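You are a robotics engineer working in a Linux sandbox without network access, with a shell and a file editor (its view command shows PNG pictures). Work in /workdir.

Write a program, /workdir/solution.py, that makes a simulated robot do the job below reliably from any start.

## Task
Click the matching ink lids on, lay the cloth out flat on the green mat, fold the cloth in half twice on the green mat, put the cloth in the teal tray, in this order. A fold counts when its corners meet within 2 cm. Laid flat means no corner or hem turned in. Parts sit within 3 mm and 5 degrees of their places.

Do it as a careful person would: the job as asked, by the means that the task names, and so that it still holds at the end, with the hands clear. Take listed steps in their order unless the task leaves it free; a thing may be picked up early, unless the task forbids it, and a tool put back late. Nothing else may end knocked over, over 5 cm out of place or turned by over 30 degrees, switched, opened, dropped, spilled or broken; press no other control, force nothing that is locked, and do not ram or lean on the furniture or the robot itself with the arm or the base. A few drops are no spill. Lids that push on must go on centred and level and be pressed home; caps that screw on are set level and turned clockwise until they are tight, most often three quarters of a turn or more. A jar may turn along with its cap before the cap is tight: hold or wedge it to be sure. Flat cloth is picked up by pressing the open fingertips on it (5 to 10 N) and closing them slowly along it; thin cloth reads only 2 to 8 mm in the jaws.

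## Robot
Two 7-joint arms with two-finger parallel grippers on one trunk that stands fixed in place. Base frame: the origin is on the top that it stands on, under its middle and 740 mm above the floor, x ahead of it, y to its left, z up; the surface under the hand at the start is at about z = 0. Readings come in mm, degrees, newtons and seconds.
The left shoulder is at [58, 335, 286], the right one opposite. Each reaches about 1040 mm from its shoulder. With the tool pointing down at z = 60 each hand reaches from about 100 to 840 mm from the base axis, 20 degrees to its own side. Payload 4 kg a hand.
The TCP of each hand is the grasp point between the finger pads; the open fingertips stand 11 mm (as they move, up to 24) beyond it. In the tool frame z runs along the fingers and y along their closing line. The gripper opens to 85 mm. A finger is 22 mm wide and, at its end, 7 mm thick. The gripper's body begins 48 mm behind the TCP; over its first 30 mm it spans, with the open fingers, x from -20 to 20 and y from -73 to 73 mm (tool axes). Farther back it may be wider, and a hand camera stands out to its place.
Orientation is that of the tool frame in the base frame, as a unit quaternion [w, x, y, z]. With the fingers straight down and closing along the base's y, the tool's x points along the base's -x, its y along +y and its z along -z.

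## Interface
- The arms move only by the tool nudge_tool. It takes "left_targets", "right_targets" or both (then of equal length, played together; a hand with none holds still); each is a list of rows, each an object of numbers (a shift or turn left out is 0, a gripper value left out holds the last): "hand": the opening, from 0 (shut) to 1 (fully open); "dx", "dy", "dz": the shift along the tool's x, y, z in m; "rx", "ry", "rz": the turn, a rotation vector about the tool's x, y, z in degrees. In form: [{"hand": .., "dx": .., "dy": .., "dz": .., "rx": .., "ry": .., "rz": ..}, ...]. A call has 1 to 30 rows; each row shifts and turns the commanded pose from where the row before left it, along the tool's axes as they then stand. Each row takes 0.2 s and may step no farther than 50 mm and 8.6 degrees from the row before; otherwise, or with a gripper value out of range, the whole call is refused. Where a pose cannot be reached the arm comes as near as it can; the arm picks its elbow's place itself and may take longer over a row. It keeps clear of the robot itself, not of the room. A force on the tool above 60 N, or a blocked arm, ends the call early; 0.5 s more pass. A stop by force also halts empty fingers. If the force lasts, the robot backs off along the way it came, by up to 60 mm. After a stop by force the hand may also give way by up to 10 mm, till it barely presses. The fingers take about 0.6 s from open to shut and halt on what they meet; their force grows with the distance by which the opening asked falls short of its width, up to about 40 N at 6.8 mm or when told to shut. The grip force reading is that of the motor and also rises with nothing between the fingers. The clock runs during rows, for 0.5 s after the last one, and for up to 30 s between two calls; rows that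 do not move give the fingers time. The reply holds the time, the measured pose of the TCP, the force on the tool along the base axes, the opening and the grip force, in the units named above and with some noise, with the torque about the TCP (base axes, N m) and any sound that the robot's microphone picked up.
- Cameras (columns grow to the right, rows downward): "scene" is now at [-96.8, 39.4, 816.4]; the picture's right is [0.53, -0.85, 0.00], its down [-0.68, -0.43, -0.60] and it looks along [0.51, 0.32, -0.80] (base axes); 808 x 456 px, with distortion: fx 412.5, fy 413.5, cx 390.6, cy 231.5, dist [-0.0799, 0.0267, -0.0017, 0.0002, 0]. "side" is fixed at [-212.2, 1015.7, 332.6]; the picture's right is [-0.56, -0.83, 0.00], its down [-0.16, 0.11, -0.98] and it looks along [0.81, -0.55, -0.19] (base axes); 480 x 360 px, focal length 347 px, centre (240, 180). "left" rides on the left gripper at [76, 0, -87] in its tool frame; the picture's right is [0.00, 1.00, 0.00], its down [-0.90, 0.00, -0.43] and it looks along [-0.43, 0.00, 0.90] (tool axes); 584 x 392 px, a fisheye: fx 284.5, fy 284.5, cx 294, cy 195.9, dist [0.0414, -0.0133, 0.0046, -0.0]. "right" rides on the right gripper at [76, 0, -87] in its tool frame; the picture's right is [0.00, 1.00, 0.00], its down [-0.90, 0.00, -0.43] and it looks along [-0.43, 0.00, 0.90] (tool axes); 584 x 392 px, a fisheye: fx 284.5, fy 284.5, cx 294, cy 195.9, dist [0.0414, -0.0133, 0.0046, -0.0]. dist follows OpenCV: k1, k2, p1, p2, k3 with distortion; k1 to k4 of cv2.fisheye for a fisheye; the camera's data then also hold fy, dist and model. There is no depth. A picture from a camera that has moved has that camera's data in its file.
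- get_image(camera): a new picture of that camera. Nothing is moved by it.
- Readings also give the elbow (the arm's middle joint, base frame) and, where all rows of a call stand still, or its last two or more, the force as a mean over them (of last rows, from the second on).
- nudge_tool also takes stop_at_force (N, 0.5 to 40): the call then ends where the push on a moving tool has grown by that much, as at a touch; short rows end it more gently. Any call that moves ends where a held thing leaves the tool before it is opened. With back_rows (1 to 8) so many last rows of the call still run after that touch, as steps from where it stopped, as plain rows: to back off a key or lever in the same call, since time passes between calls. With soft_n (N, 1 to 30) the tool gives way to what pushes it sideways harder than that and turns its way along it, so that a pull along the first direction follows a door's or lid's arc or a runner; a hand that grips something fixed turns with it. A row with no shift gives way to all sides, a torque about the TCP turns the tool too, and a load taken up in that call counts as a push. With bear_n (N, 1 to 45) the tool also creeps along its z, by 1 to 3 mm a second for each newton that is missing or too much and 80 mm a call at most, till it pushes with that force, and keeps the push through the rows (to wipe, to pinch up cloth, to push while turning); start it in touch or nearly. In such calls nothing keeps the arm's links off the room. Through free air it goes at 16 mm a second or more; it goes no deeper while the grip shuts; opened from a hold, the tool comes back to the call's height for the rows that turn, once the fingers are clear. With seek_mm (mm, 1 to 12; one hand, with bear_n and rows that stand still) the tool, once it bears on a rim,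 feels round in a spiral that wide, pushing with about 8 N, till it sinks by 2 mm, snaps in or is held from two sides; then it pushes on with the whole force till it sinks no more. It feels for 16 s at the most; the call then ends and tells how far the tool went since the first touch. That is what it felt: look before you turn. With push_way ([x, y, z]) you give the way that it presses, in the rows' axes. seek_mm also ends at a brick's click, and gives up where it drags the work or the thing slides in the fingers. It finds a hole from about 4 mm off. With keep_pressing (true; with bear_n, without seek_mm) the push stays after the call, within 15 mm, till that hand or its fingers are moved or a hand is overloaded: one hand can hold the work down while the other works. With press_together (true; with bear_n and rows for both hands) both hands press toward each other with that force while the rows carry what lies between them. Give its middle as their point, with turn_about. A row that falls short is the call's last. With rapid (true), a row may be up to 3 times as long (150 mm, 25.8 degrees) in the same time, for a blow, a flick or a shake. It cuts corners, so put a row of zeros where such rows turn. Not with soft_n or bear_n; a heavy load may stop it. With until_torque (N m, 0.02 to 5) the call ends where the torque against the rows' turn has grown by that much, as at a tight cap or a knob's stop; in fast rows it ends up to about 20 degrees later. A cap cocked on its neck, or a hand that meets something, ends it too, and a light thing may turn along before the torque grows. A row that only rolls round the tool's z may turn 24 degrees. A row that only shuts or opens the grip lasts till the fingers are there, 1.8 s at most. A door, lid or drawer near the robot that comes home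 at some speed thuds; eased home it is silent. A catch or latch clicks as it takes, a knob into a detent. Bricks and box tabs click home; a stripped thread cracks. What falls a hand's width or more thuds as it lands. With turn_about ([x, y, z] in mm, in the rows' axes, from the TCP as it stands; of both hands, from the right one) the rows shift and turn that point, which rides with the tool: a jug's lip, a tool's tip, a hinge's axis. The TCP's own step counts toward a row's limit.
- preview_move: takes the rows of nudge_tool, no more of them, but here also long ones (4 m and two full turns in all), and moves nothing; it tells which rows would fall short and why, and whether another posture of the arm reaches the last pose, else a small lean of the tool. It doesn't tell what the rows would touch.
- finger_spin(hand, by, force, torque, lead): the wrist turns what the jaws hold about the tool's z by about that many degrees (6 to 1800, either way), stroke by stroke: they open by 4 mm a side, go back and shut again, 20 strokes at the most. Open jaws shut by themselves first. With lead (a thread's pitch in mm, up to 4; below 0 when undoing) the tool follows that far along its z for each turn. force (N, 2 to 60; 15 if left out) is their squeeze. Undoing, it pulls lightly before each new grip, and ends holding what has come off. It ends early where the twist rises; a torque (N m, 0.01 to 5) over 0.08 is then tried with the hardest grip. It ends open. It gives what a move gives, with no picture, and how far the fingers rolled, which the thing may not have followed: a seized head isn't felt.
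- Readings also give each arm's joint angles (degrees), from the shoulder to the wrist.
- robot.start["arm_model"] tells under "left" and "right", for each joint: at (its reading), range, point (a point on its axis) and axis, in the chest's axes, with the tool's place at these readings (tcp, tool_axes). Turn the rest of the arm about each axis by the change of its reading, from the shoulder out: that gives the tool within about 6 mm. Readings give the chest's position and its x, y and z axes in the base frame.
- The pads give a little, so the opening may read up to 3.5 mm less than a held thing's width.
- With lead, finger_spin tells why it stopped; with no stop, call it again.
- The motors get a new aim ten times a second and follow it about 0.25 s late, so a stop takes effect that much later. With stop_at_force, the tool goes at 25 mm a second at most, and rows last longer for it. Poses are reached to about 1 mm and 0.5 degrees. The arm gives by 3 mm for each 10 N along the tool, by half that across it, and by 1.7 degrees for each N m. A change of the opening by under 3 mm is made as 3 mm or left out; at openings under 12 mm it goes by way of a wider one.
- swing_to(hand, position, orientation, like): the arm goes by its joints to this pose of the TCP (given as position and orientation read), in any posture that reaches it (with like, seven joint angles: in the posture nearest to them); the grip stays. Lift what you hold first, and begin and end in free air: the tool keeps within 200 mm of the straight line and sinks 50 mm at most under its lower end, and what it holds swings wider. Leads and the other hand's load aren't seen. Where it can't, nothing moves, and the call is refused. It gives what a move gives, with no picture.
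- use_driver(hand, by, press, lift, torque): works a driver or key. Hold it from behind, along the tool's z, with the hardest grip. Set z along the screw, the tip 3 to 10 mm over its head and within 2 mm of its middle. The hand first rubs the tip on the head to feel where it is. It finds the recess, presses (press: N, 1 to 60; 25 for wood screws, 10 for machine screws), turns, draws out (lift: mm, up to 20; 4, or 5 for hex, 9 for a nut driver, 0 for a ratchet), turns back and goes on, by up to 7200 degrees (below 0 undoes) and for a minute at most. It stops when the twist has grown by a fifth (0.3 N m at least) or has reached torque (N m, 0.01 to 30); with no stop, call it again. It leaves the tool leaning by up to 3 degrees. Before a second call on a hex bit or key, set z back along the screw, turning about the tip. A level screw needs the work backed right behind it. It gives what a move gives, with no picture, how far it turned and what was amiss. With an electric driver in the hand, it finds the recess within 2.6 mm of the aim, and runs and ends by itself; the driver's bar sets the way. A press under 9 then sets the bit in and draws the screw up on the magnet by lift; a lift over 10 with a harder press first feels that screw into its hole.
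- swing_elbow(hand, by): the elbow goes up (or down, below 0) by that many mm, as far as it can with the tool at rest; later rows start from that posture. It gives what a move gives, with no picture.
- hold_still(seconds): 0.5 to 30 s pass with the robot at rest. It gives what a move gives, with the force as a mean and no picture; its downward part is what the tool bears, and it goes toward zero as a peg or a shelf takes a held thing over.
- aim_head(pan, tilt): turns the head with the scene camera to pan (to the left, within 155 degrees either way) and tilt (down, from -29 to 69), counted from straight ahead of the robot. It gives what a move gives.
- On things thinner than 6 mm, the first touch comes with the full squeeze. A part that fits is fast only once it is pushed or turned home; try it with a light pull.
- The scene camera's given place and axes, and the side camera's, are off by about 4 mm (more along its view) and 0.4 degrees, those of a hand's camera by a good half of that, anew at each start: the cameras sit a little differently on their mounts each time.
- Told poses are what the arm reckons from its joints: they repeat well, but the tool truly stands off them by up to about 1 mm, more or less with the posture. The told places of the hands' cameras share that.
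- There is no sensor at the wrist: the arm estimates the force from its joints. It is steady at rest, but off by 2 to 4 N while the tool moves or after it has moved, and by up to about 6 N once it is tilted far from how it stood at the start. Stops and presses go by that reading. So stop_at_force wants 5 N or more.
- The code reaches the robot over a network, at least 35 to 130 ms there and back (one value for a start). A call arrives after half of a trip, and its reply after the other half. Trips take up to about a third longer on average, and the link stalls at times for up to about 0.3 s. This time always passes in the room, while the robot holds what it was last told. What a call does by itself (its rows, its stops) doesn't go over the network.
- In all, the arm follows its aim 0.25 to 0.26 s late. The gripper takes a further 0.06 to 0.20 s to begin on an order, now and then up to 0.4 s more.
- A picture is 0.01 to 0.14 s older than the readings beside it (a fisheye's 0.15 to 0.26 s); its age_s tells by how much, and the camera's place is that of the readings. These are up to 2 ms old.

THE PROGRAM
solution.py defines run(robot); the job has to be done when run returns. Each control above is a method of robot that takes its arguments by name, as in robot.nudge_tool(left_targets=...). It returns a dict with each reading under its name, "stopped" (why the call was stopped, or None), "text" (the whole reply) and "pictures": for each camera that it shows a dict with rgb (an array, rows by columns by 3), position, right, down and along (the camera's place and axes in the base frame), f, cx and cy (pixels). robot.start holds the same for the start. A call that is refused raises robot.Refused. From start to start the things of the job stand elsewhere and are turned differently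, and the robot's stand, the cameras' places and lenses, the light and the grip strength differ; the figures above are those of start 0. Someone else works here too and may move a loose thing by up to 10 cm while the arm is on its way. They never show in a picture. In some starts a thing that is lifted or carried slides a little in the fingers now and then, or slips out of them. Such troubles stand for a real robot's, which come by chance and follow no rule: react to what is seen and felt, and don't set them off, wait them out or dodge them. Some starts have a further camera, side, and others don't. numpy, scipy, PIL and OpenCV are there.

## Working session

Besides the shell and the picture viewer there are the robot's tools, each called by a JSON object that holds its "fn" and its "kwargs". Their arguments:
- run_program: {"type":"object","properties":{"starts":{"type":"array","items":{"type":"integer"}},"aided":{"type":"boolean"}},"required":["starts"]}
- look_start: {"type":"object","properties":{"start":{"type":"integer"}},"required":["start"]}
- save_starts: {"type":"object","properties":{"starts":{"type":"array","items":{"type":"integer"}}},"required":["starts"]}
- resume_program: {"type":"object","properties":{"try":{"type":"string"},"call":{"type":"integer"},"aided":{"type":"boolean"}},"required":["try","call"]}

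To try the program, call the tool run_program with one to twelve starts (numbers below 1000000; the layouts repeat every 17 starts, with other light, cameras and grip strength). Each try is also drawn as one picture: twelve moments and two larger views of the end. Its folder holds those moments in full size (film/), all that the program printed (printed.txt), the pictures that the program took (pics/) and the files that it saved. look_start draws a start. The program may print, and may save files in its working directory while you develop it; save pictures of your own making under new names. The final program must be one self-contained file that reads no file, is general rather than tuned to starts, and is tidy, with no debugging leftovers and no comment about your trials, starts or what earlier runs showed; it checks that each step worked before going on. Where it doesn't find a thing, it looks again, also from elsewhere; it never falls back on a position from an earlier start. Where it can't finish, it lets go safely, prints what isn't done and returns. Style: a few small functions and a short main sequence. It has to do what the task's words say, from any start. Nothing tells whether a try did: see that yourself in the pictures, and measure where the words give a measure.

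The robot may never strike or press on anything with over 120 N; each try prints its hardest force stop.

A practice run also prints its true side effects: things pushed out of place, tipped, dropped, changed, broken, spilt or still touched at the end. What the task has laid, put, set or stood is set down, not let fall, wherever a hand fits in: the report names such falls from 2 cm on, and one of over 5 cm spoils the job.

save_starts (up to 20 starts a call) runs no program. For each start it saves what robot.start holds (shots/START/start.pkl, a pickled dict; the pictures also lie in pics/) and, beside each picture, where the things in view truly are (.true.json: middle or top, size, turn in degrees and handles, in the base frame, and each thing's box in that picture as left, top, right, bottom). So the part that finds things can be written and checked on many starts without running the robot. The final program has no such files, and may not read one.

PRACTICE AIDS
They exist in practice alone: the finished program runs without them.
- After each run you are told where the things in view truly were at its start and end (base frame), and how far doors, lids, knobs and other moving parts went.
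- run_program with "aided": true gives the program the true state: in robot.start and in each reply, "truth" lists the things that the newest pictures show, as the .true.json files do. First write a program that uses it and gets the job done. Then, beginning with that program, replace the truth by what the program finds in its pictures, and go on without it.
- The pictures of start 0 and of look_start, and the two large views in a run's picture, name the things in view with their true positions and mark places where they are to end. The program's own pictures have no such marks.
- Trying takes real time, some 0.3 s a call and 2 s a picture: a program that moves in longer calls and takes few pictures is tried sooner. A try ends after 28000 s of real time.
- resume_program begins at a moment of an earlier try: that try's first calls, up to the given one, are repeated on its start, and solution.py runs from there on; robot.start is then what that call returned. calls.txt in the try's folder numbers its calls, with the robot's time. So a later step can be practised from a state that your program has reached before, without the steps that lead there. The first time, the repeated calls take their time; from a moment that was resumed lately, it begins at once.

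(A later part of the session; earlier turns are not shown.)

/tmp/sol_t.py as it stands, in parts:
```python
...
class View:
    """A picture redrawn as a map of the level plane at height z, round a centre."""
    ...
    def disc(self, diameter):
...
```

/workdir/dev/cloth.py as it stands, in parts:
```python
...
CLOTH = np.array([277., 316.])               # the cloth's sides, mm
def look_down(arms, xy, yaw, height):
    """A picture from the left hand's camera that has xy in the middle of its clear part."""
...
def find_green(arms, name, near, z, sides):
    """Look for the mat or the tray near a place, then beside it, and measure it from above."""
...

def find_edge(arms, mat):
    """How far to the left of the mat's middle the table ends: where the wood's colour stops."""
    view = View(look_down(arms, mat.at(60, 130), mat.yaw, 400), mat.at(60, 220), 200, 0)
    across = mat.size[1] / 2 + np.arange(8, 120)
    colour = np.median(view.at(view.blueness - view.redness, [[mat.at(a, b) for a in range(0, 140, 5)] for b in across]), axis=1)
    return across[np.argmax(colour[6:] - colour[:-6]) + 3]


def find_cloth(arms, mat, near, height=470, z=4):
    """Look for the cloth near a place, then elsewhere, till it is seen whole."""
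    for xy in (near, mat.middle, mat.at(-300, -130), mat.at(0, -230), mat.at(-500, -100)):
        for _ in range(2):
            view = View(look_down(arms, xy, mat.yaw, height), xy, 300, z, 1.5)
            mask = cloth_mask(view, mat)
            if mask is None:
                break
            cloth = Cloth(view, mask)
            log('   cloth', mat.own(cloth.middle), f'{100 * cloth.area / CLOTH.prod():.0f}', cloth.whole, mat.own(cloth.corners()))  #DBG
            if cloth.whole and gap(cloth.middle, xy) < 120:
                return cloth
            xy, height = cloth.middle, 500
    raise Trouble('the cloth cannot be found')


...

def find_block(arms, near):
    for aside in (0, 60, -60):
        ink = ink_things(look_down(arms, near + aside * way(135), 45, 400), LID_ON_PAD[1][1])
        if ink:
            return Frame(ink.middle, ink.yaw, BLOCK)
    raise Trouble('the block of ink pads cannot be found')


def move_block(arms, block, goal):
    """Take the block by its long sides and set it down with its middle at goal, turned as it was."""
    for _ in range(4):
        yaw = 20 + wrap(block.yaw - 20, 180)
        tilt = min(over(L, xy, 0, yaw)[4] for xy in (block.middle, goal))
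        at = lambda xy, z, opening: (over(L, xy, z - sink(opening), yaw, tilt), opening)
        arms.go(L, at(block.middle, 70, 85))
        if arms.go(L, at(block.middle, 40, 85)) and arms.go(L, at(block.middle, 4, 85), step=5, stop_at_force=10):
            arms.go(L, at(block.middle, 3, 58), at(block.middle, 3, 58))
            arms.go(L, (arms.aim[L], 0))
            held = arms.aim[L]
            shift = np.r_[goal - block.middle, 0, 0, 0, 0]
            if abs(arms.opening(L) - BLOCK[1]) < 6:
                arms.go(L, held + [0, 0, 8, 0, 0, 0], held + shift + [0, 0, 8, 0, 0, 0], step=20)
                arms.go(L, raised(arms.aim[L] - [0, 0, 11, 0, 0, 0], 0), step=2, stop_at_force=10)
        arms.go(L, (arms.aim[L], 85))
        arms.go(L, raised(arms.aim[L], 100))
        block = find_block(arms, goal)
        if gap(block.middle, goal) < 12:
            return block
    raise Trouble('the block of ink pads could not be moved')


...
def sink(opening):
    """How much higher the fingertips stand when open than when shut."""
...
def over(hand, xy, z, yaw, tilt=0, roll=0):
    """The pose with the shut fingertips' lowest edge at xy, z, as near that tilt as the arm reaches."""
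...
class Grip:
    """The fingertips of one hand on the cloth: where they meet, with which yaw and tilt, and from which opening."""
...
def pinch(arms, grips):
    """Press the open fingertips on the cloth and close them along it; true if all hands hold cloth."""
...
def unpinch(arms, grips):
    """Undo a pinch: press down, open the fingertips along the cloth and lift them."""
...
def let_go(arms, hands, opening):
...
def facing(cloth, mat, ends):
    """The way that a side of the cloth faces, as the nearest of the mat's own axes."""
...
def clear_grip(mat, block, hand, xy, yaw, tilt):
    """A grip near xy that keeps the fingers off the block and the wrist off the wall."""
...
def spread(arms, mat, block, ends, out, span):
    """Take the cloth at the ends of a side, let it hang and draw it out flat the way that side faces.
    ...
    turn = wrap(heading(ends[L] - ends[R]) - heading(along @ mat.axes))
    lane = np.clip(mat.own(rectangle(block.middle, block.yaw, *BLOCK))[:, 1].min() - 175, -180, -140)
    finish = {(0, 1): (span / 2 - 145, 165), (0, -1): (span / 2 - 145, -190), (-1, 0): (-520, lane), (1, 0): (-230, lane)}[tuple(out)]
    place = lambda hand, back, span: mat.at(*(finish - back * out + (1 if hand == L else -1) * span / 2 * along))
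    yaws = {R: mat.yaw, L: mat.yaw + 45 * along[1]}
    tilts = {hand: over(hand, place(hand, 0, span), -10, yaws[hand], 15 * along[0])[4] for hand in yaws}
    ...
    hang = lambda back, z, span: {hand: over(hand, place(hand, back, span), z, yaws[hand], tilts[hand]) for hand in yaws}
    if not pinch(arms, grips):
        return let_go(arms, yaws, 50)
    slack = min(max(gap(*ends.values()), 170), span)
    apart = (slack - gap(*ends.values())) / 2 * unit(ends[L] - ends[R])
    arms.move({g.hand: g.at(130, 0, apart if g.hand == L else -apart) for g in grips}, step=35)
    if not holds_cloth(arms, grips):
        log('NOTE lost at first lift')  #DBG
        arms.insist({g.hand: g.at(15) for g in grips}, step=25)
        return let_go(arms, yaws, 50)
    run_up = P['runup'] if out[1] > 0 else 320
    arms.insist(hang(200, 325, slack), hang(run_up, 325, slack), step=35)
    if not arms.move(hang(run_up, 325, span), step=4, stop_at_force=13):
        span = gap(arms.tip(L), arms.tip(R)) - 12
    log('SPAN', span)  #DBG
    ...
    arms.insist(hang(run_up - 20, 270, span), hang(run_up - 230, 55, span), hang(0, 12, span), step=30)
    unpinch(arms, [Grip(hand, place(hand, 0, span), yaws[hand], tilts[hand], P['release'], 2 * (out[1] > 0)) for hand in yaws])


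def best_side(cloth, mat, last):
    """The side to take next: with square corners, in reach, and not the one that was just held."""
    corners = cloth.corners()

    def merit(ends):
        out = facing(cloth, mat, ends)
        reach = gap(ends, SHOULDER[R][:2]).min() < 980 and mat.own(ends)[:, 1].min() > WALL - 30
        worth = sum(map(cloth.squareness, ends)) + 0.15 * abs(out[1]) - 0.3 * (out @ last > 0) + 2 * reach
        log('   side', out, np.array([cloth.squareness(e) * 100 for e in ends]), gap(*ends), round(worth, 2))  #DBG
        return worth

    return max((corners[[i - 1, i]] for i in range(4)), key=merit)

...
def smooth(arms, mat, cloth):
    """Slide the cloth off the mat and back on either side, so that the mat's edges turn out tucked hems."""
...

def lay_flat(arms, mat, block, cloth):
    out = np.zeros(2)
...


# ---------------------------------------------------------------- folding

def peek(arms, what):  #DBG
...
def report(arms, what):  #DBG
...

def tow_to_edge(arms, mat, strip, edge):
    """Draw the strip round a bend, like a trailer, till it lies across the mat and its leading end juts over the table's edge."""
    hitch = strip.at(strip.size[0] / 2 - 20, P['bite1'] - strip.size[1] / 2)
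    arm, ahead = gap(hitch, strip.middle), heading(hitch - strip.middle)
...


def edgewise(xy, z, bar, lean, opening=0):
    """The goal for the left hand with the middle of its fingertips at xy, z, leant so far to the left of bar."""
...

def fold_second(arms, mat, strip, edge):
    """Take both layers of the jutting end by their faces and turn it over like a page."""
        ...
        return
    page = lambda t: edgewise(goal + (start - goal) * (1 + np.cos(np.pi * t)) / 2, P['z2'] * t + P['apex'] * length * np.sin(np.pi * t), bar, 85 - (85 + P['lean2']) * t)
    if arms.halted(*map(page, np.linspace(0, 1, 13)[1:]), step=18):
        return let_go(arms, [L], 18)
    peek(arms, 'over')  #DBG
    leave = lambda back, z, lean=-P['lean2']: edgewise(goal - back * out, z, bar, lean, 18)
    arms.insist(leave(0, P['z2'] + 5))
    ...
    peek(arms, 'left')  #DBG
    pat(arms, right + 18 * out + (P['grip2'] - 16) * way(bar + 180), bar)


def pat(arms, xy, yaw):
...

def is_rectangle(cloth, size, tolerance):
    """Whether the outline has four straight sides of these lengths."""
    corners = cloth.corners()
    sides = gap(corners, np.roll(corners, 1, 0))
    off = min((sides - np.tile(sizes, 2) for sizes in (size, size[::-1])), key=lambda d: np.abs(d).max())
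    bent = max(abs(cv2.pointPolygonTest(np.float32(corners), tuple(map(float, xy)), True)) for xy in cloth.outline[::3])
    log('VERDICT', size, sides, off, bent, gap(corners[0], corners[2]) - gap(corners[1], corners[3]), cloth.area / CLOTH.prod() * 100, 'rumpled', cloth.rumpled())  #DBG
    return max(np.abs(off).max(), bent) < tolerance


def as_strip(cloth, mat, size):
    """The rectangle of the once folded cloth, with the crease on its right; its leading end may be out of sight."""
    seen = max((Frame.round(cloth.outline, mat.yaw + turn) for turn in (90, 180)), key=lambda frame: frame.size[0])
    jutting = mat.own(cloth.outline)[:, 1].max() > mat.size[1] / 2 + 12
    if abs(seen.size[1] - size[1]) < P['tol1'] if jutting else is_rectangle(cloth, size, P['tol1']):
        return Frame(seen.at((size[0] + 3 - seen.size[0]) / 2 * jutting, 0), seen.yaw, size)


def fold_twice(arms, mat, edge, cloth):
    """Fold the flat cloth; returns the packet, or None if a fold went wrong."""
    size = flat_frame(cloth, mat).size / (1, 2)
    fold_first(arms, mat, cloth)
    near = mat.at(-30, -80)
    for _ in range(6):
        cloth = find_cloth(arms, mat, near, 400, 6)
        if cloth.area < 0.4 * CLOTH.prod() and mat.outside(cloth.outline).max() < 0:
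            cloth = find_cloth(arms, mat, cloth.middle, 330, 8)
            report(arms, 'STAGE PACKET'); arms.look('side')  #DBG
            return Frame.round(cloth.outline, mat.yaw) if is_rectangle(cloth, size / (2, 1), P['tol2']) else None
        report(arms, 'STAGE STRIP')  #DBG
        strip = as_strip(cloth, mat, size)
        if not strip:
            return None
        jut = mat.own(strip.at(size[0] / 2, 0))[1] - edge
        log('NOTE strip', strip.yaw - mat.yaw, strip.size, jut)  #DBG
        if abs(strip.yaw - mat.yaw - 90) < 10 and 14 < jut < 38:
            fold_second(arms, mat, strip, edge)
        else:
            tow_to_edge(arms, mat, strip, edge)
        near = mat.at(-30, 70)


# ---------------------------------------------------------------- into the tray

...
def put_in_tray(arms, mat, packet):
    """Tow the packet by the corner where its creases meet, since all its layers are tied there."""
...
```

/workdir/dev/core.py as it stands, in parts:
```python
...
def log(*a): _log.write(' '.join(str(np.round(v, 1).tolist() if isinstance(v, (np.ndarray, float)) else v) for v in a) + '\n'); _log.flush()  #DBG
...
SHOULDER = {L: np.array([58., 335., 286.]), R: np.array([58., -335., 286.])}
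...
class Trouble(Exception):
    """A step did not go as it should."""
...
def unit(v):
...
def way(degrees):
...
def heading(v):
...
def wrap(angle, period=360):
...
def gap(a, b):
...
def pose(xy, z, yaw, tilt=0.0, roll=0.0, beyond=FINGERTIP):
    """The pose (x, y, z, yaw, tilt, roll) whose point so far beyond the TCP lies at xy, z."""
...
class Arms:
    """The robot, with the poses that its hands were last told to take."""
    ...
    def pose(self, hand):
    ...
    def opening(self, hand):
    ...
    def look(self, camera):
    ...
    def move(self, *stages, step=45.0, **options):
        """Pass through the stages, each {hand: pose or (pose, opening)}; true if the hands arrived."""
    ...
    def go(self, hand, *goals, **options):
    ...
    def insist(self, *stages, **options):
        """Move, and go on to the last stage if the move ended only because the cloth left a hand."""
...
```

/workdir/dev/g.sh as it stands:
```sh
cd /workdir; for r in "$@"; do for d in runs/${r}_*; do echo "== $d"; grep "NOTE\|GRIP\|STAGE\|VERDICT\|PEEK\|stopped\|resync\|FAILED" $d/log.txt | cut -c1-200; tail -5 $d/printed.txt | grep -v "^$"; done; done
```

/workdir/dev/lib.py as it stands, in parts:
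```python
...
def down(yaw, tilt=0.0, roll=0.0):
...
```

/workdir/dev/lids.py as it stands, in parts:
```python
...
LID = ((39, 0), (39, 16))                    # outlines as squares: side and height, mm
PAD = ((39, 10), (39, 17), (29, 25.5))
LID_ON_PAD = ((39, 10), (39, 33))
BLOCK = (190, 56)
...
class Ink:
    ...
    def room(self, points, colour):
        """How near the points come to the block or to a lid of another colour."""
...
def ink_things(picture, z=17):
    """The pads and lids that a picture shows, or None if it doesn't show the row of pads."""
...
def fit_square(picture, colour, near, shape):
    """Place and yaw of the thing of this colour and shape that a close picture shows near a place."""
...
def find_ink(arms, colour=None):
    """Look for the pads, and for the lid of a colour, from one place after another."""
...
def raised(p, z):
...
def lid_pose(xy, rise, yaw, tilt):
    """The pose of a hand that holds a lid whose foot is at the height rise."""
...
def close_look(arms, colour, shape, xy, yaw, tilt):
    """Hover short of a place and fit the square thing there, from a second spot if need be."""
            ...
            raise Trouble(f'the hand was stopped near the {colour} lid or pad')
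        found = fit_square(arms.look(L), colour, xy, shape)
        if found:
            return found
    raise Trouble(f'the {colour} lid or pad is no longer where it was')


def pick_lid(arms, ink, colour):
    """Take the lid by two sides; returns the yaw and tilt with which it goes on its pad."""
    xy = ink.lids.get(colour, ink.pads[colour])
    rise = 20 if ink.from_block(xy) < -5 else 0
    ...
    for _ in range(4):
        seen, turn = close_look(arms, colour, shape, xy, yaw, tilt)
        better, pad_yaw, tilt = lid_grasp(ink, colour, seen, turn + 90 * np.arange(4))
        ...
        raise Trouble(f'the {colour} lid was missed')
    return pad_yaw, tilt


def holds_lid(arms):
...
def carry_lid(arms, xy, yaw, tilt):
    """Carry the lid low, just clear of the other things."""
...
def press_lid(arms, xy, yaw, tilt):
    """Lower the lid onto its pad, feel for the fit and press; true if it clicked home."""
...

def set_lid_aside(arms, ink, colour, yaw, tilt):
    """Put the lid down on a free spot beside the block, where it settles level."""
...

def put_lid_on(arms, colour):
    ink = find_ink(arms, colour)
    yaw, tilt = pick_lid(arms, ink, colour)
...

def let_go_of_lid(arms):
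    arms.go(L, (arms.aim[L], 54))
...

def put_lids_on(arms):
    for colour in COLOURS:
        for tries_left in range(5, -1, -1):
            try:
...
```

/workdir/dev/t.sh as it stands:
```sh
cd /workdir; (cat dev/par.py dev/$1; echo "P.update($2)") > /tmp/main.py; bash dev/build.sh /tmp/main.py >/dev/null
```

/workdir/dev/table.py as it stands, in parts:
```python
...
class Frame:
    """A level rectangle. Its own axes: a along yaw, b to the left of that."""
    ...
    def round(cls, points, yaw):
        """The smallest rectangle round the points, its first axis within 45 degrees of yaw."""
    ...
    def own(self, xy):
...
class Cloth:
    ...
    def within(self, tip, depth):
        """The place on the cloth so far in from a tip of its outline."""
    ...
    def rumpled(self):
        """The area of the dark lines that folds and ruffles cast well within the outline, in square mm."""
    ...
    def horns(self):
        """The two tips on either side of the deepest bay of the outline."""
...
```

View /tmp/a.png

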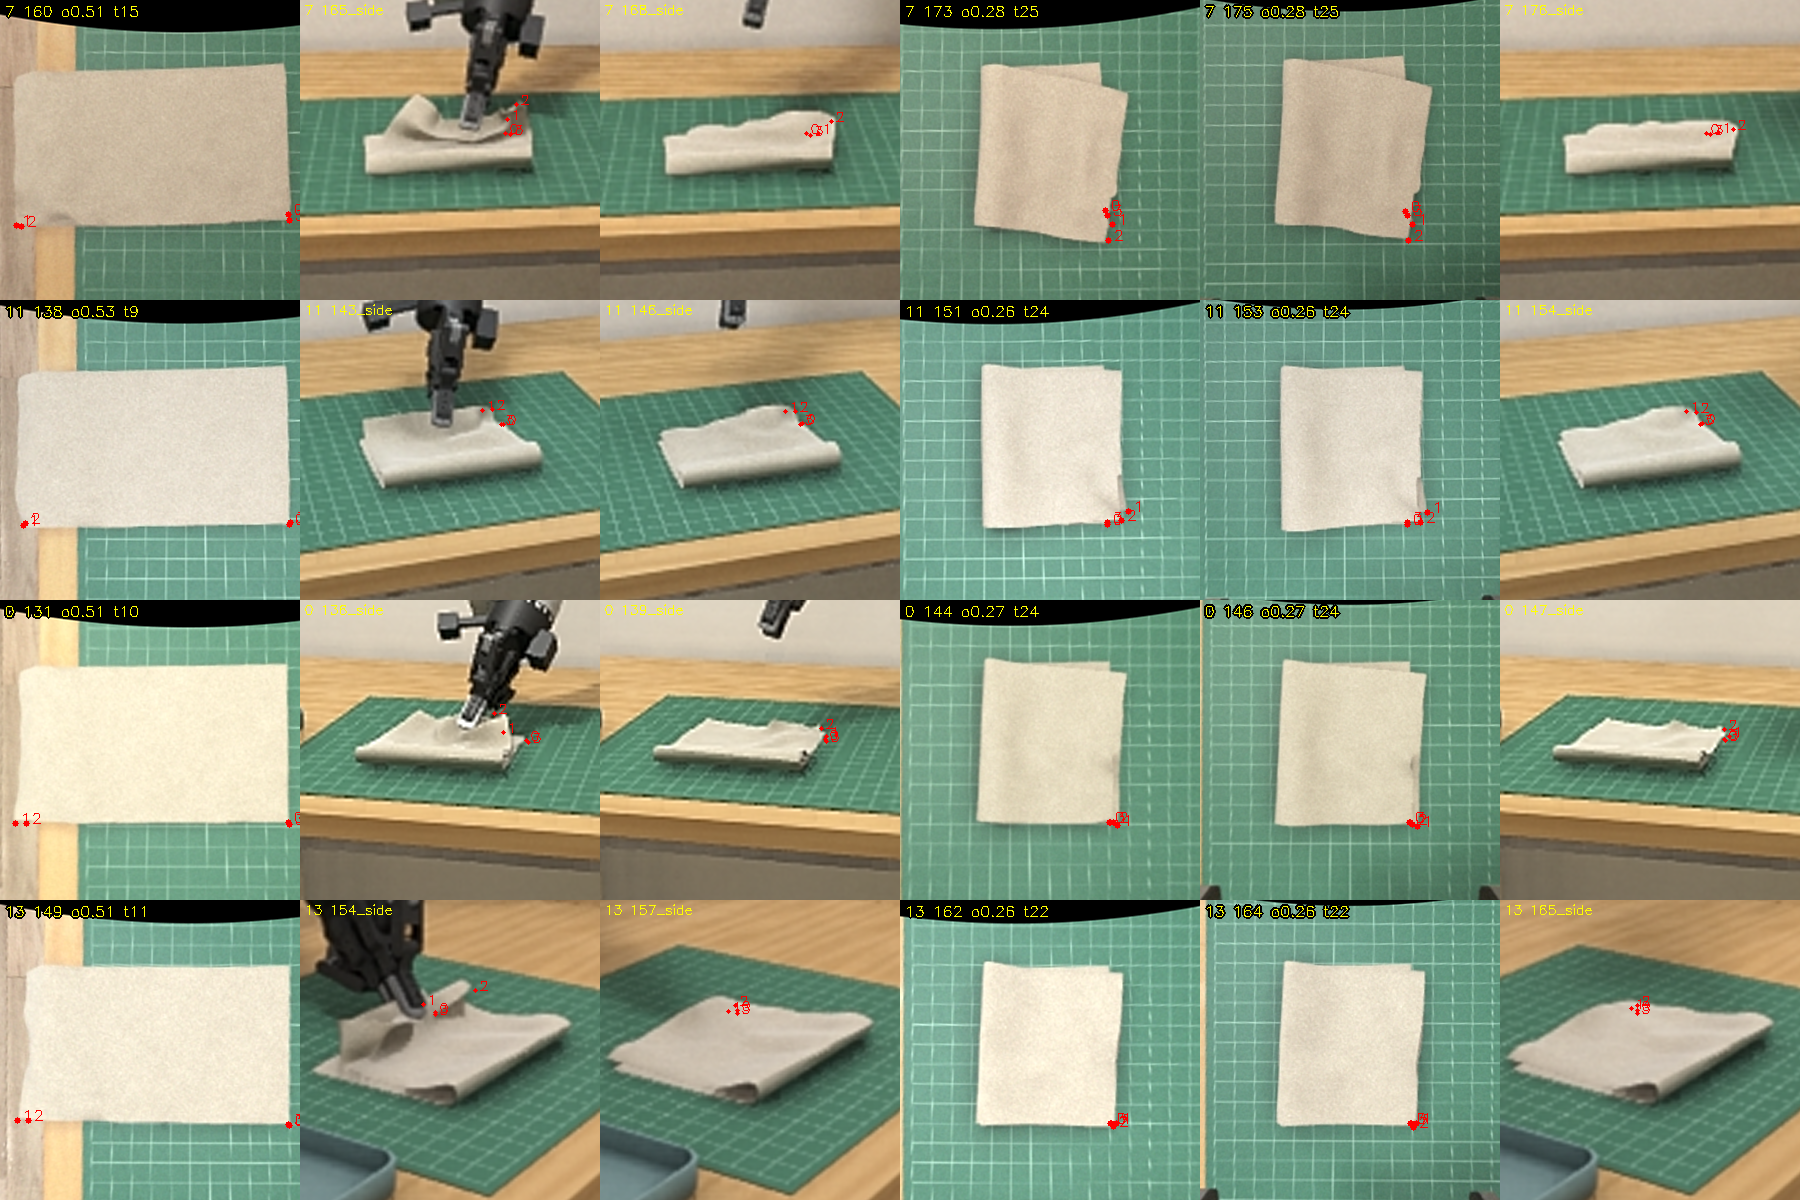

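```bash
cd /workdir; grep -n -B8 -A6 "^\[179\]" runs/118_start2/log.txt | cut -c1-330; grep -h "above 60\|blocked" runs/118_*/log.txt | cut -c1-260 | head -20; tail -n 6 runs/118_start{2,5,0}/printed.txt
```

```text
254-[174] picture left [[627.0, 465.0, 5.0], [629.0, 463.0, 6.0], [628.0, 462.0, 8.0], [627.0, 470.0, 3.0]] 0.3 21.0
255-   cloth [15.1, 26.2] 26 True [[-61.4, -41.4], [88.1, -44.6], [94.5, 91.2], [-64.6, 95.4]]
256-[175] t=334.6 l n=9 p=[642.7, 660.8, 64.5, -6.0, 0.3, -6.2] F=[-1.0, -0.8, -2.2] w=46.2 gf=0.0 
257-[176] t=336.4 l n=6 p=[643.1, 661.0, 38.2, -6.0, 0.3, -6.2] F=[-1.0, -0.2, 0.9] w=46.2 gf=0.1 
258-[177] t=337.6 l n=3 p=[642.9, 660.6, 27.1, -6.0, 0.3, -6.1] F=[-2.2, -1.9, 4.7] w=46.2 gf=1.0 
259-NOTE [-2.2, -1.9, 4.7] [642.7, 659.9, 22.9, -5.7, 0.0, -6.0]
260-[178] t=340.2 l n=9 p=[642.1, 643.3, 29.5, -5.9, 0.2, -17.8] F=[1.1, 8.0, 0.0] w=4.1 gf=44.2 
261-GRIP 4.1
262:[179] t=341.3 l n=30 p=[640.0, 640.7, 30.8, -6.0, 0.1, -13.4] F=[-1.4, -0.6, 1.9] w=4.1 gf=44.5 ['stops so far: 1, the hardest at 60 N', 'stopped in row 3 (left hand): the force on the tool passed its limit at 60 N (the readings are from after the stop); the commanded pose is now the measured one']
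263-   resync left [-247.8, -135.2, -7.6, 63.4, 7.7, -59.0]
264-[180] t=342.6 l n=1 p=[640.3, 639.6, 31.4, -6.0, 0.0, -13.5] F=[0.0, -1.5, 0.3] w=20.1 gf=0.2 ['stops so far: 1, the hardest at 60 N']
265-[181] t=344.6 l n=7 p=[641.5, 647.8, 120.0, -6.0, 0.0, -13.5] F=[-0.6, -1.3, -1.3] w=20.1 gf=0.1 ['stops so far: 1, the hardest at 60 N']
266-[182] t=346.9 l n=7 p=[589.2, 527.0, 280.6, 44.8, 10.1, 0.2] F=[-0.1, -2.4, -0.4] w=85.3 gf=0.0 r n=7 p=[331.0, -200.5, 244.8, 19.9, -0.1, -0.1] F=[0.0, 0.1, 1.0] w=85.3 gf=0.1 ['stops so far: 1, the hardest at 60 N']
267-[183] picture left [[626.0, 470.0, 4.0], [627.0, 469.0, 6.0], [627.0, 470.0, 8.0], [626.0, 476.0, 3.0]] 0.3 21.0
268-   cloth [17.2, 32.4] 25 True [[-56.1, -35.0], [94.5, -35.0], [93.5, 93.3], [-57.2, 101.8]]
[173] t=359.5 r n=10 p=[622.9, 461.5, 28.2, 53.2, 58.9, 0.9] F=[-1.7, -1.9, -2.9] w=5.6 gf=4.5 l n=10 p=[511.3, 569.1, 29.2, 98.9, -0.3, -1.8] F=[-1.2, 2.2, 3.9] w=5.6 gf=5.0 ['stops so far: 1', 'stopped in row 10 (right hand): the arm was blocked; the command
[167] t=350.6 l n=24 p=[527.5, 672.2, -0.9, 62.3, 5.2, -57.4] F=[-10.1, 5.5, 0.9] w=33.9 gf=33.4 ['stops so far: 1', 'stopped in row 7 (left hand): the arm was blocked (hand on something outside); the commanded pose is now the measured one']
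[169] t=358.6 l n=5 p=[526.8, 673.9, -0.0, 67.7, 1.8, -54.6] F=[-5.4, -2.4, -11.7] w=33.6 gf=33.8 ['stops so far: 2', 'stopped in row 5 (left hand): the arm was blocked (hand on something outside); the commanded pose is now the measured one']
[191] t=416.1 l n=24 p=[539.7, 672.7, 21.3, 56.8, 7.4, -51.1] F=[2.7, -4.3, 25.3] w=2.4 gf=33.6 ['stops so far: 4, the hardest at 60 N', 'stopped in row 7 (left hand): the arm was blocked (hand on something outside); the commanded pose is now the measured one'
[199] t=440.4 l n=24 p=[540.3, 671.6, 21.3, 57.3, 6.8, -51.2] F=[6.5, -4.5, 20.2] w=2.4 gf=33.6 ['stops so far: 5, the hardest at 60 N', 'stopped in row 7 (left hand): the arm was blocked (hand on something outside); the commanded pose is now the measured one'
==> runs/118_start2/printed.txt <==

==> runs/118_start5/printed.txt <==

==> runs/118_start0/printed.txt <==
```

```bash
cd /workdir; cat dev/w15.py; cat dev/load.py; cat dev/fake.py | head -70; cat dev/build.sh
```

```text
def run(robot):
    global fold_first
    arms = Arms(robot); arms.look('scene')
    mat = Frame(np.array(arms.truth['green mat']['top'][:2]), 45, (380, 360))
    fold_first = lambda *a: None
    global flat_frame
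    flat_frame = lambda *a: Frame((0, 0), 45, CLOTH)
    packet = fold_twice(arms, mat, 222, None)
    if packet: put_in_tray(arms, mat, packet)
import os,glob,json,sys
os.chdir('/tmp')
exec(''.join(open('/workdir/dev/'+f).read() for f in ('core.py','vision.py','lids.py','table.py','cloth.py')))
os.chdir('/workdir')
# kinematic dry run: python3 dev/fake.py  (pictures come from a saved run; only catches Python errors and reach problems)
import sys,os,glob,pickle,numpy as np
from scipy.spatial.transform import Rotation as Rot
os.makedirs('/tmp/fake',exist_ok=True); os.chdir('/tmp/fake')
exec(open('/workdir/solution.py').read())
class Fake:
    class Refused(Exception): pass
    def __init__(s,start,pics):
        s.start=pickle.load(open(f'/workdir/shots/{start}/start.pkl','rb')); s.r=dict(s.start); s.pics=pics; s.r['stopped']=None; s.r['text']=''; s.worst=0
    def nudge_tool(s,**k):
        s.r=dict(s.r)
        for h in (L,R):
            rows=k.get(h+'_targets')
            if not rows: continue
            assert len(rows)<=30
            p=np.array(s.r[h+'_position'],float); w,x,y,z=s.r[h+'_orientation']; q=Rot.from_quat([x,y,z,w])
            for r in rows:
                d=np.array([r.get(a,0) for a in('dx','dy','dz')])*1000; rv=np.array([r.get(a,0) for a in('rx','ry','rz')])
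                assert np.linalg.norm(d)<=50 and np.linalg.norm(rv)<=8.6,(d,rv)
                p=p+q.apply(d); q=q*Rot.from_rotvec(rv,degrees=True)
                if 'hand' in r: s.r[h+'_grip_width']=max(r['hand']*85,2.2)
            x,y,z,w=q.as_quat(); s.r[h+'_position']=p.round(2).tolist(); s.r[h+'_orientation']=[w,x,y,z]
            wv=p-q.apply([0,0,310])-SHOULDER[h]; s.r[h+'_elbow']=(SHOULDER[h]+sum(elbow_circle(wv))).tolist()
        s.r['time_s']=round(s.r['time_s']+0.2*len(rows or k.get('left_targets'))+0.5,1)
        return s.r
    def get_image(s,camera):
        if camera!='left': return {'pictures':{camera:s.start['pictures'][camera]}}
        f=s.pics.pop(0) if len(s.pics)>1 else s.pics[0]
        return {'pictures':{camera:pickle.load(open(f,'rb'))[0]}}
d=sys.argv[1]; pics=[f'/workdir/runs/{n.split(":")[0] if ":" in n else d}/look{int(n.split(":")[-1]):03d}_left.pkl' for n in sys.argv[2].split(',')]
t=time.process_time(); run(Fake(int(d.split('start')[1])%17,pics)); print(open('log.txt').read()); print('cpu',time.process_time()-t)
cd /workdir; cat dev/core.py dev/vision.py dev/lids.py dev/table.py dev/cloth.py "$@" > solution.py; python3 -m py_compile solution.py && wc -l solution.py
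```

```bash
cd /workdir; cp dev/cloth.py dev/cloth_118.py; cp dev/lids.py dev/lids_118.py; python3 - <<'EOF'
import re
def sub(path, old, new):
    s=open(path).read(); assert s.count(old)==1,(path,old,s.count(old)); open(path,'w').write(s.replace(old,new))
def cut(path, start, end, new):
    s=open(path).read(); i=s.index(start); j=s.index(end,i) if end else len(s); open(path,'w').write(s[:i]+new+s[j:])
f='dev/lids.py'
sub(f,'''        found = fit_square(arms.look(L), colour, xy, shape)
        if found:
            return found
''','''        picture = arms.look(L)
        found = fit_square(picture, colour, xy, shape)
        if found:
            return *found, picture
''')
sub(f,'''def pick_lid(arms, ink, colour):
    """Take the lid by two sides; returns the yaw and tilt with which it goes on its pad."""
''','''def upside_down(picture, xy, z):
    """Whether the lid shows the dark lines of its hollow side."""
    view = View(picture, xy, 30, z, 1.0)
    lines = cv2.morphologyEx(np.log(view.rgb.max(2) + 4), cv2.MORPH_BLACKHAT, view.disc(15))
    log('   hollow', 100 * np.percentile(lines[gap(view.xy, xy) < 18], 90))  #DBG
    return np.percentile(lines[gap(view.xy, xy) < 18], 90) > 0.28


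def pick_lid(arms, ink, colour):
    """Take the lid by two sides; returns the yaw and tilt with which it goes on its pad, and whether it is upside down."""
''')
sub(f,"seen, turn = close_look(","seen, turn, picture = close_look(")
sub(f,"    return pad_yaw, tilt\n","    return pad_yaw, tilt, not rise and upside_down(picture, xy, LID[1][1])\n")
cut(f,'def set_lid_aside','def let_go_of_lid','''def set_lid_aside(arms, ink, mat, colour, tilt):
    """Put the lid down on a free spot of the mat, where it settles level; returns the spot and the hand's yaw."""
    spots = [mat.at(a, b) for a in (-130, -80, -30) for b in (-50, 10, 70, 130)]
    spot = max(spots, key=lambda xy: min(ink.room(xy[None], colour), 120) - 0.3 * gap(xy, SHOULDER[L][:2]))
    yaw = heading(spot - SHOULDER[L][:2]) + 90
    carry_lid(arms, spot, yaw, tilt)
    arms.go(L, lid_pose(spot, 2, yaw, tilt), step=5, stop_at_force=6)
    return spot, yaw


def turn_over(arms, xy, yaw):
    """Turn a lid that lies between the fingers onto its side, and from there upright."""
    at = lambda z, tilt, opening: (pose(xy, z, yaw, tilt, beyond=19), opening)
    for before, after in ((13, 24), (22, 14)):
        arms.go(L, (arms.aim[L], 54))
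        arms.go(L, at(30, arms.aim[L][4], 54), at(30, -35, 54), at(before, -35, 54), step=10)
        arms.go(L, at(before, -35, 0))
        if not holds_lid(arms):
            return
        arms.go(L, at(40, -35, 0), at(40, 55, 0), step=15)
        arms.go(L, at(after, 55, 0), step=3, stop_at_force=6)
        arms.look('side')  #DBG


def put_lid_on(arms, mat, colour):
    ink = find_ink(arms, colour)
    yaw, tilt, hollow = pick_lid(arms, ink, colour)
    if hollow or P.get('flip') and not P.update(flip=False):  #DBG
    #if hollow:
        turn_over(arms, *set_lid_aside(arms, ink, mat, colour, tilt))
        raise Trouble(f'the {colour} lid lay upside down')
    pad = ink.pads[colour]
    try:
        for _ in range(2):
            carry_lid(arms, pad - 42 * way(yaw), yaw, tilt)
            pad, turn, _ = close_look(arms, colour, PAD, pad, yaw, tilt)
            yaw += wrap(turn - yaw, 90)
            if holds_lid(arms) and press_lid(arms, pad, yaw, tilt):
                return
        raise Trouble(f'the {colour} lid did not click')
    except Trouble:
        if holds_lid(arms):
            set_lid_aside(arms, ink, mat, colour, tilt)
        raise


''')
sub(f,"def put_lids_on(arms):","def put_lids_on(arms, mat):")
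sub(f,"range(5, -1, -1)","range(7, -1, -1)")
sub(f,"put_lid_on(arms, colour)\n","put_lid_on(arms, mat, colour)\n")

f='dev/cloth.py'
cut(f,'def find_edge','def find_cloth','')
cut(f,'def find_block','def move_block','''def find_block(arms, near):
    for aside in (0, 60, -60):
        ink = ink_things(look_down(arms, near + aside * way(135), 45, 400), LID_ON_PAD[1][1])
        if not ink:
            arms.go(L, pose((400, 560), 300, 45))
            ink = ink_things(arms.look('scene'), LID_ON_PAD[1][1])
        if ink:
            log('   block', ink.middle, ink.yaw)  #DBG
            return Frame(ink.middle, ink.yaw, BLOCK)
    raise Trouble('the block of ink pads cannot be found')


''')
sub(f,'''    if not pinch(arms, grips):
        return let_go(arms, yaws, 50)
    slack''','''    if not pinch(arms, grips):
        let_go(arms, yaws, 50)
        return False
    slack''')
sub(f,'''        arms.insist({g.hand: g.at(15) for g in grips}, step=25)
        return let_go(arms, yaws, 50)
''','''        arms.insist({g.hand: g.at(15) for g in grips}, step=25)
        let_go(arms, yaws, 50)
        return False
''')
sub(f,'''2 * (out[1] > 0)) for hand in yaws])
''','''2 * (out[1] > 0)) for hand in yaws])
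    return True


def shake_out(arms, mat, block, cloth):
    """Lift the cloth by its near right corner till its folds fall open, and lay it where both hands reach it."""
    tip = cloth.outline[mat.own(cloth.outline).sum(1).argmin()]
    hang = lambda a, b, z: {L: over(L, mat.at(a, b), z, mat.yaw - 20)}
    if pinch(arms, [clear_grip(mat, block, L, cloth.within(tip, 32), mat.yaw - 20, 0)]):
        arms.insist({L: raised(arms.aim[L], 200)}, hang(-40, -40, 430), hang(80, -20, 400), step=30)
        peek(arms, 'shaken')  #DBG
        arms.insist(hang(-220, -190, 15), step=30)
        unpinch(arms, [Grip(L, mat.at(-220, -190), mat.yaw - 20, 0, P['release'], 0)])
    let_go(arms, [L], 50)
''')
cut(f,'def lay_flat','# ---------------------------------------------------------------- folding','''def next_hold(cloth, mat, last):
    """The two places to pinch, the way that their side faces, and how far apart they will be when it is taut."""
    if cloth.area < 0.42 * CLOTH.prod():
        side = cloth.horns()
        return [cloth.within(end, 22) for end in side], facing(cloth, mat, side), P['span1']
    side = best_side(cloth, mat, last)
    out, along = facing(cloth, mat, side), unit(side[1] - side[0])
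    ends = side + P['inset'] * way(heading(along) + 90) + [18 * along, -18 * along]
    return ends, out, CLOTH[int(gap(*side) > 290 or out[0] != 0)] - 39 - P['slack']


def lay_flat(arms, mat, block, cloth):
    out, misses = np.zeros(2), 0
    for _ in range(P['passes']):
        ends, out, span = next_hold(cloth, mat, out)
        log('PASS', out, [mat.own(e).round().tolist() for e in ends], gap(ends, SHOULDER[R][:2]).min())  #DBG
        if misses > 1 or gap(ends, SHOULDER[R][:2]).min() > 960:
            shake_out(arms, mat, block, cloth)
            near, out, misses = mat.at(-80, -100), np.zeros(2), 0
        elif spread(arms, mat, block, ends, out, span):
            near, misses = mat.at(-10, 50 * out[1]) if out[1] else mat.at(-390, -170), 0
        else:
            near, misses = cloth.middle, misses + 1
        cloth, flat = smooth(arms, mat, find_cloth(arms, mat, near))
        if flat:
            return cloth
    raise Trouble('the cloth does not lie flat')


''')
sub(f,"def tow_to_edge(arms, mat, strip, edge):","def tow_to_edge(arms, mat, strip, edge, bite):")
sub(f,"P['bite1'] - strip.size[1] / 2","bite - strip.size[1] / 2")
cut(f,'def fold_second','    page = lambda','''def feel_edge(arms, mat):
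    """How far to the left of the mat's middle the table ends, felt from the side till two touches agree."""
    at = lambda b, z=0, lean=85: edgewise(mat.at(0, b), z, mat.yaw, lean, 38)
    side, felt = mat.size[1] / 2, [np.inf]
    arms.move(at(side + 90, 150, 40), at(side + 90, 45, 75))
    if arms.move(at(side + 90), step=8, stop_at_force=12):
        for step in (5, 2, 2, 2, 2):
            arms.move(at(side), step=step, stop_at_force=7)
            felt.append(mat.own(arms.tip(L)[:2])[1])
            log('NOTE touch', felt[-1], arms.reading[L + '_force'], arms.reading['stopped'])  #DBG
            arms.move(at(felt[-1] + 9))
            if abs(felt[-1] - felt[-2]) < 3:
                break
    arms.move(at(side + 70, 60, 70), at(side + 60, 160, 30))
    if len(felt) < 2 or abs(felt[-1] - felt[-2]) >= 3:
        raise Trouble('the edge of the table cannot be felt')
    return felt[-1]


def fold_second(arms, mat, strip, edge):
    """Take both layers of the jutting end by their faces and turn it over like a page; false if they weren't caught."""
    out, bar, length = way(strip.yaw), strip.yaw - 90, strip.size[0]
    right = strip.at(-length / 2, strip.size[1] / 2 - P['grip2'])
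    along = lambda b: right + out * (b - mat.own(right)[1]) / (out @ mat.axes[1])
    at = lambda b, z=0, opening=38, lean=85: edgewise(along(b - sink(opening) + sink(38)), z, bar, lean, opening)
    start = along(edge + 6)
    depth = length - gap(start, right)
    goal = right + (depth + P['short']) * out
    low, wide = min(14 - depth, -5), np.clip(depth + 14, 38, 60)
    arms.move(at(edge + 55, 150, lean=40), at(edge + 55, 30, lean=70), at(edge + 55, low, wide, 70))
    arms.move(at(edge + 12, low, wide, 70), at(edge + 9, low, wide), step=8)
    peek(arms, 'under')  #DBG
    arms.insist(at(edge + 9, 0, wide), *(at(edge + 6, 0, opening) for opening in (38, 25, 15, 0, 0)), step=6)
    log('GRIP', arms.opening(L), 'depth', depth)  #DBG
    peek(arms, 'gripped')  #DBG
    if not 1.5 < arms.opening(L) < 7:
        arms.insist(at(edge + 6))
        arms.insist(at(edge + 55), at(edge + 55, 150, lean=40))
        return False
''')
sub(f,'''        return let_go(arms, [L], 18)
''','''        let_go(arms, [L], 18)
        return True
''')
sub(f,"way(bar + 180), bar)\n","way(bar + 180), bar)\n    return True\n")
cut(f,'def is_rectangle','# ---------------------------------------------------------------- into the tray','''def is_rectangle(cloth, size, tolerance):
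    """Whether the outline has four straight sides of these lengths."""
    corners = cloth.corners()
    sides = gap(corners, np.roll(corners, 1, 0))
    off = min((sides - np.tile(sizes, 2) for sizes in (size, size[::-1])), key=lambda d: np.abs(d).max())
    bent = max(abs(cv2.pointPolygonTest(np.float32(corners), tuple(map(float, xy)), True)) for xy in cloth.outline[::3])
    log('VERDICT', size, sides, off, bent, gap(corners[0], corners[2]) - gap(corners[1], corners[3]), cloth.area / CLOTH.prod() * 100, 'rumpled', cloth.rumpled())  #DBG
    return max(np.abs(off).max(), bent + 4) < tolerance


def as_strip(cloth, mat, size):
    """The rectangle of the once folded cloth, with the crease on its right; its leading end may be out of sight."""
    seen = max((Frame.round(cloth.outline, mat.yaw + turn) for turn in (90, 180)), key=lambda frame: frame.size[0])
    jutting = mat.own(cloth.outline)[:, 1].max() > mat.size[1] / 2 + 12
    if abs(seen.size[1] - size[1]) < 16 and seen.size[0] > size[0] - (75 if jutting else 16):
        return Frame(seen.at((size[0] + 3 - seen.size[0]) / 2 * jutting, 0), seen.yaw, size)


def corners_meet(cloth, strip):
    """Whether the packet is smooth and square, and nothing juts far beyond the corners that lay still."""
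    beyond = (strip.own(cloth.outline) * (-1, 1) - strip.size / 2)
    beyond = np.maximum(beyond[np.linalg.norm(beyond, axis=1) < 40].max(0, initial=-40), 0)
    log('VERDICT beyond', beyond)  #DBG
    return is_rectangle(cloth, strip.size / (2, 1), P['tol2']) and cloth.rumpled() < 400 and np.linalg.norm(beyond) < P['beyond']


def fold_twice(arms, mat, edge, cloth):
    """Fold the flat cloth; returns the packet, or None if a fold went wrong."""
    size = flat_frame(cloth, mat).size / (1, 2)
    fold_first(arms, mat, cloth)
    cloth = find_cloth(arms, mat, mat.at(-30, -80), 400, 6)
    if not is_rectangle(cloth, size, P['tol1']):
        report(arms, 'STAGE BAD STRIP')  #DBG
        return None
    for bite in P['bites']:
        report(arms, 'STAGE STRIP')  #DBG
        strip = as_strip(cloth, mat, size)
        if not strip:
            return None
        jut = mat.own(strip.at(size[0] / 2, 0))[1] - edge
        log('NOTE strip', strip.yaw - mat.yaw, strip.size, jut)  #DBG
        if abs(strip.yaw - mat.yaw - 90) > 10 or jut < 15:
            tow_to_edge(arms, mat, strip, edge, bite)
        elif fold_second(arms, mat, strip, edge):
            cloth = find_cloth(arms, mat, strip.at(-size[0] / 4, 0), 330, 8)
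            report(arms, 'STAGE PACKET'); arms.look('side')  #DBG
            return Frame.round(cloth.outline, mat.yaw) if corners_meet(cloth, strip) else None
        cloth = find_cloth(arms, mat, mat.at(-10, 60), 400, 6)


''')
EOF
cat > dev/par.py <<'EOF'


P = dict(passes=8, rounds=6, inset=18, opening=46, slack=6, tilt=25, release=60, peek=True, open1=38, in1R=24, in1L=14, runup=410, span1=250,
         short=4, grip2=62, z2=17, lean2=45, apex=0.37, tol1=15, tol2=22, beyond=17, thick=1.4, bites=(24, 32, 28, 36, 30, 24), bite2=32, nose=26, final=52, past=3, tows=4)
EOF
cat > dev/w15.py <<'EOF'


def run(robot):
    global fold_first, flat_frame
    arms = Arms(robot); arms.look('scene')
    mat = Frame(np.array(arms.truth['green mat']['top'][:2]), 45, (375, 355))
    fold_first = lambda *a: None
    flat_frame = lambda *a: Frame((0, 0), 45, CLOTH)
    edge = feel_edge(arms, mat)
    packet = fold_twice(arms, mat, edge, None)
    log('NOTE packet', bool(packet))
    if packet and P.get('tray'): put_in_tray(arms, mat, packet)
EOF
cat > dev/w17.py <<'EOF'


def run(robot):
    arms = Arms(robot); arms.look('scene')
    mat = Frame(np.array(arms.truth['green mat']['top'][:2]), 45, (375, 355))
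    block = find_block(arms, np.array([450., 350.]))
    cloth = lay_flat(arms, mat, block, find_cloth(arms, mat, mat.middle))
    report(arms, 'STAGE FLAT')
EOF
cat > dev/w18.py <<'EOF'


def run(robot):
    arms = Arms(robot)
    mat = find_green(arms, 'mat', way(45) * 850, 2, (300, 460))
    put_lids_on(arms, mat)
    log('STAGE LIDS', arms.reading['time_s'])
    find_block(arms, np.array([450., 350.]))
    log('NOTE edge', feel_edge(arms, mat))
    find_cloth(arms, mat, mat.at(-300, -130), 430, 8)
EOF
bash dev/t.sh w15.py "past=27"
```

```text
(no output)
```

{"fn": "resume_program", "kwargs": {"try": "106_start6", "call": 119, "aided": true}}

```text
start 6: the program ran to its end; ended at 346 s after 46 calls; force stops 0; side effects: none; picture: runs/119_start6/film.png
truly, at the start (base frame, mm): ink pad block middle [422.0, 308.0, 13.0], turned -132.0 degrees; red ink pad lid middle [294.0, 296.0, 8.0], turned -1.0 degrees; green ink pad lid middle [398.0, 469.0, 8.0], turned -170.0 degrees; blue ink pad lid middle [345.0, 378.0, 8.0], turned -127.0 degrees; cloth middle [510.0, 174.0, 19.0], its own corners [[578.0, 130.0, 1.0], [493.0, 73.0, 1.0], [384.0, 180.0, 1.0], [574.0, 274.0, 2.0]], 32% lying open; green mat top [677.0, 500.0, 2.0], turned -135.0 degrees; cloth tray top [897.0, 734.0, 4.0], turned -132.0 degrees
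truly, at the end (base frame, mm): ink pad block middle [422.0, 308.0, 13.0], turned -132.0 degrees; red ink pad lid middle [294.0, 296.0, 8.0], turned -1.0 degrees; green ink pad lid middle [398.0, 469.0, 8.0], turned -170.0 degrees; blue ink pad lid middle [345.0, 378.0, 8.0], turned -127.0 degrees; cloth middle [638.0, 551.0, 8.0], its own corners [[638.0, 448.0, 4.0], [643.0, 490.0, 29.0], [588.0, 496.0, 19.0], [641.0, 448.0, 3.0]], 27% lying open; green mat top [677.0, 500.0, 2.0], turned -135.0 degrees; cloth tray top [897.0, 734.0, 4.0], turned -132.0 degrees; teal tray middle [897.0, 734.0, 13.0], turned -132.0 degrees
```

```bash
cd /workdir; bash dev/g.sh 119; python3 dev/stage.py 119 300 'NOTE strip' 'NOTE packet' - 170 0
```

```text
== runs/119_start6
[4] t=271.0 l n=19 p=[501.2, 667.1, 1.6, 59.5, 1.3, -85.1] F=[0.2, -0.3, 3.8] w=37.7 gf=0.0 ["stopped in row 13 (left hand): the force on the tool changed by as much as was asked; the commanded pose n
   resync left [-29.6, 29.7, -0.4, -0.4, -0.0, 0.0]
NOTE touch 219.3 [0.2, -0.3, 3.8] stopped in row 13 (left hand): the force on the tool changed by as much as was asked; the commanded pose now lies on the row's line, as far along as the tool got
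[6] t=274.0 l n=26 p=[501.3, 667.6, 2.5, 60.1, 1.3, -85.1] F=[0.2, 0.0, 2.5] w=37.7 gf=0.0 ["stopped in row 8 (left hand): the force on the tool changed by as much as was asked; the commanded pose now
   resync left [-29.5, 30.2, 0.5, 0.2, 0.0, 0.0]
NOTE touch 219.7 [0.2, 0.0, 2.5] stopped in row 8 (left hand): the force on the tool changed by as much as was asked; the commanded pose now lies on the row's line, as far along as the tool got
VERDICT [277.0, 158.0] [159.1, 274.8, 158.0, 275.8] [1.1, -2.2, 0.0, -1.2] 4.3 2.0 51.5 rumpled 0.0
STAGE STRIP [[112, -154, 4], [-153, -155, 6], [-165, -159, 4], [115, -151, 3]] pairs [4.0, 12.0] all 279 open 0.5
NOTE strip 181.4 [277.0, 158.0] -297.9
NOTE [-1.4, -2.5, 7.6] [567.9, 394.1, 22.5, 46.4, 0.0, -5.0]
GRIP 2.2
NOTE tow 195.5 108 70.9 221.6
STAGE STRIP [[-64, -10, 4], [-57, 241, -31], [-72, 232, -38], [-62, -13, 3]] pairs [4.0, 19.0] all 257 open 0.5
NOTE strip 93.3 [277.0, 158.0] 49.3
PEEK under [[-64, -10, 4], [-59, 240, -32], [-74, 229, -39], [-62, -13, 3]] pairs [4.0, 20.0] all 256 open 0.5
GRIP 9.2 depth 42.4
PEEK gripped [[-64, -10, 4], [-44, 239, -15], [-66, 225, -34], [-62, -13, 3]] pairs [4.0, 33.0] all 254 open 0.5
STAGE STRIP [[-64, -10, 4], [-55, 235, -34], [-74, 231, -39], [-62, -13, 3]] pairs [4.0, 20.0] all 251 open 0.5
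NOTE strip 93.3 [277.0, 158.0] 51.4
PEEK under [[-64, -10, 4], [-54, 231, -35], [-73, 227, -39], [-62, -13, 3]] pairs [4.0, 19.0] all 248 open 0.5
GRIP 2.2 depth 44.5
PEEK gripped [[-64, -8, 4], [-44, 238, -13], [-52, 231, -33], [-62, -11, 3]] pairs [4.0, 22.0] all 250 open 0.5
PEEK over [[-64, -8, 4], [-32, 45, 35], [-59, 67, 22], [-62, -11, 3]] pairs [3.0, 37.0] all 81 open 0.3
PEEK left [[-64, -8, 4], [-30, 14, 32], [-64, 60, 19], [-62, -11, 3]] pairs [3.0, 59.0] all 73 open 0.3
NOTE pat [-1.1, -1.8, 2.6]
STAGE PACKET [[-64, -9, 4], [-31, 17, 29], [-66, 60, 19], [-62, -11, 3]] pairs [3.0, 56.0] all 73 open 0.3
VERDICT beyond [0.0, 2.2]
VERDICT [138.5, 158.0] [138.0, 157.1, 138.0, 159.2] [-0.5, -0.9, -0.5, 1.2] 3.9 0.4 26.1 rumpled 1156.5
NOTE packet False
```

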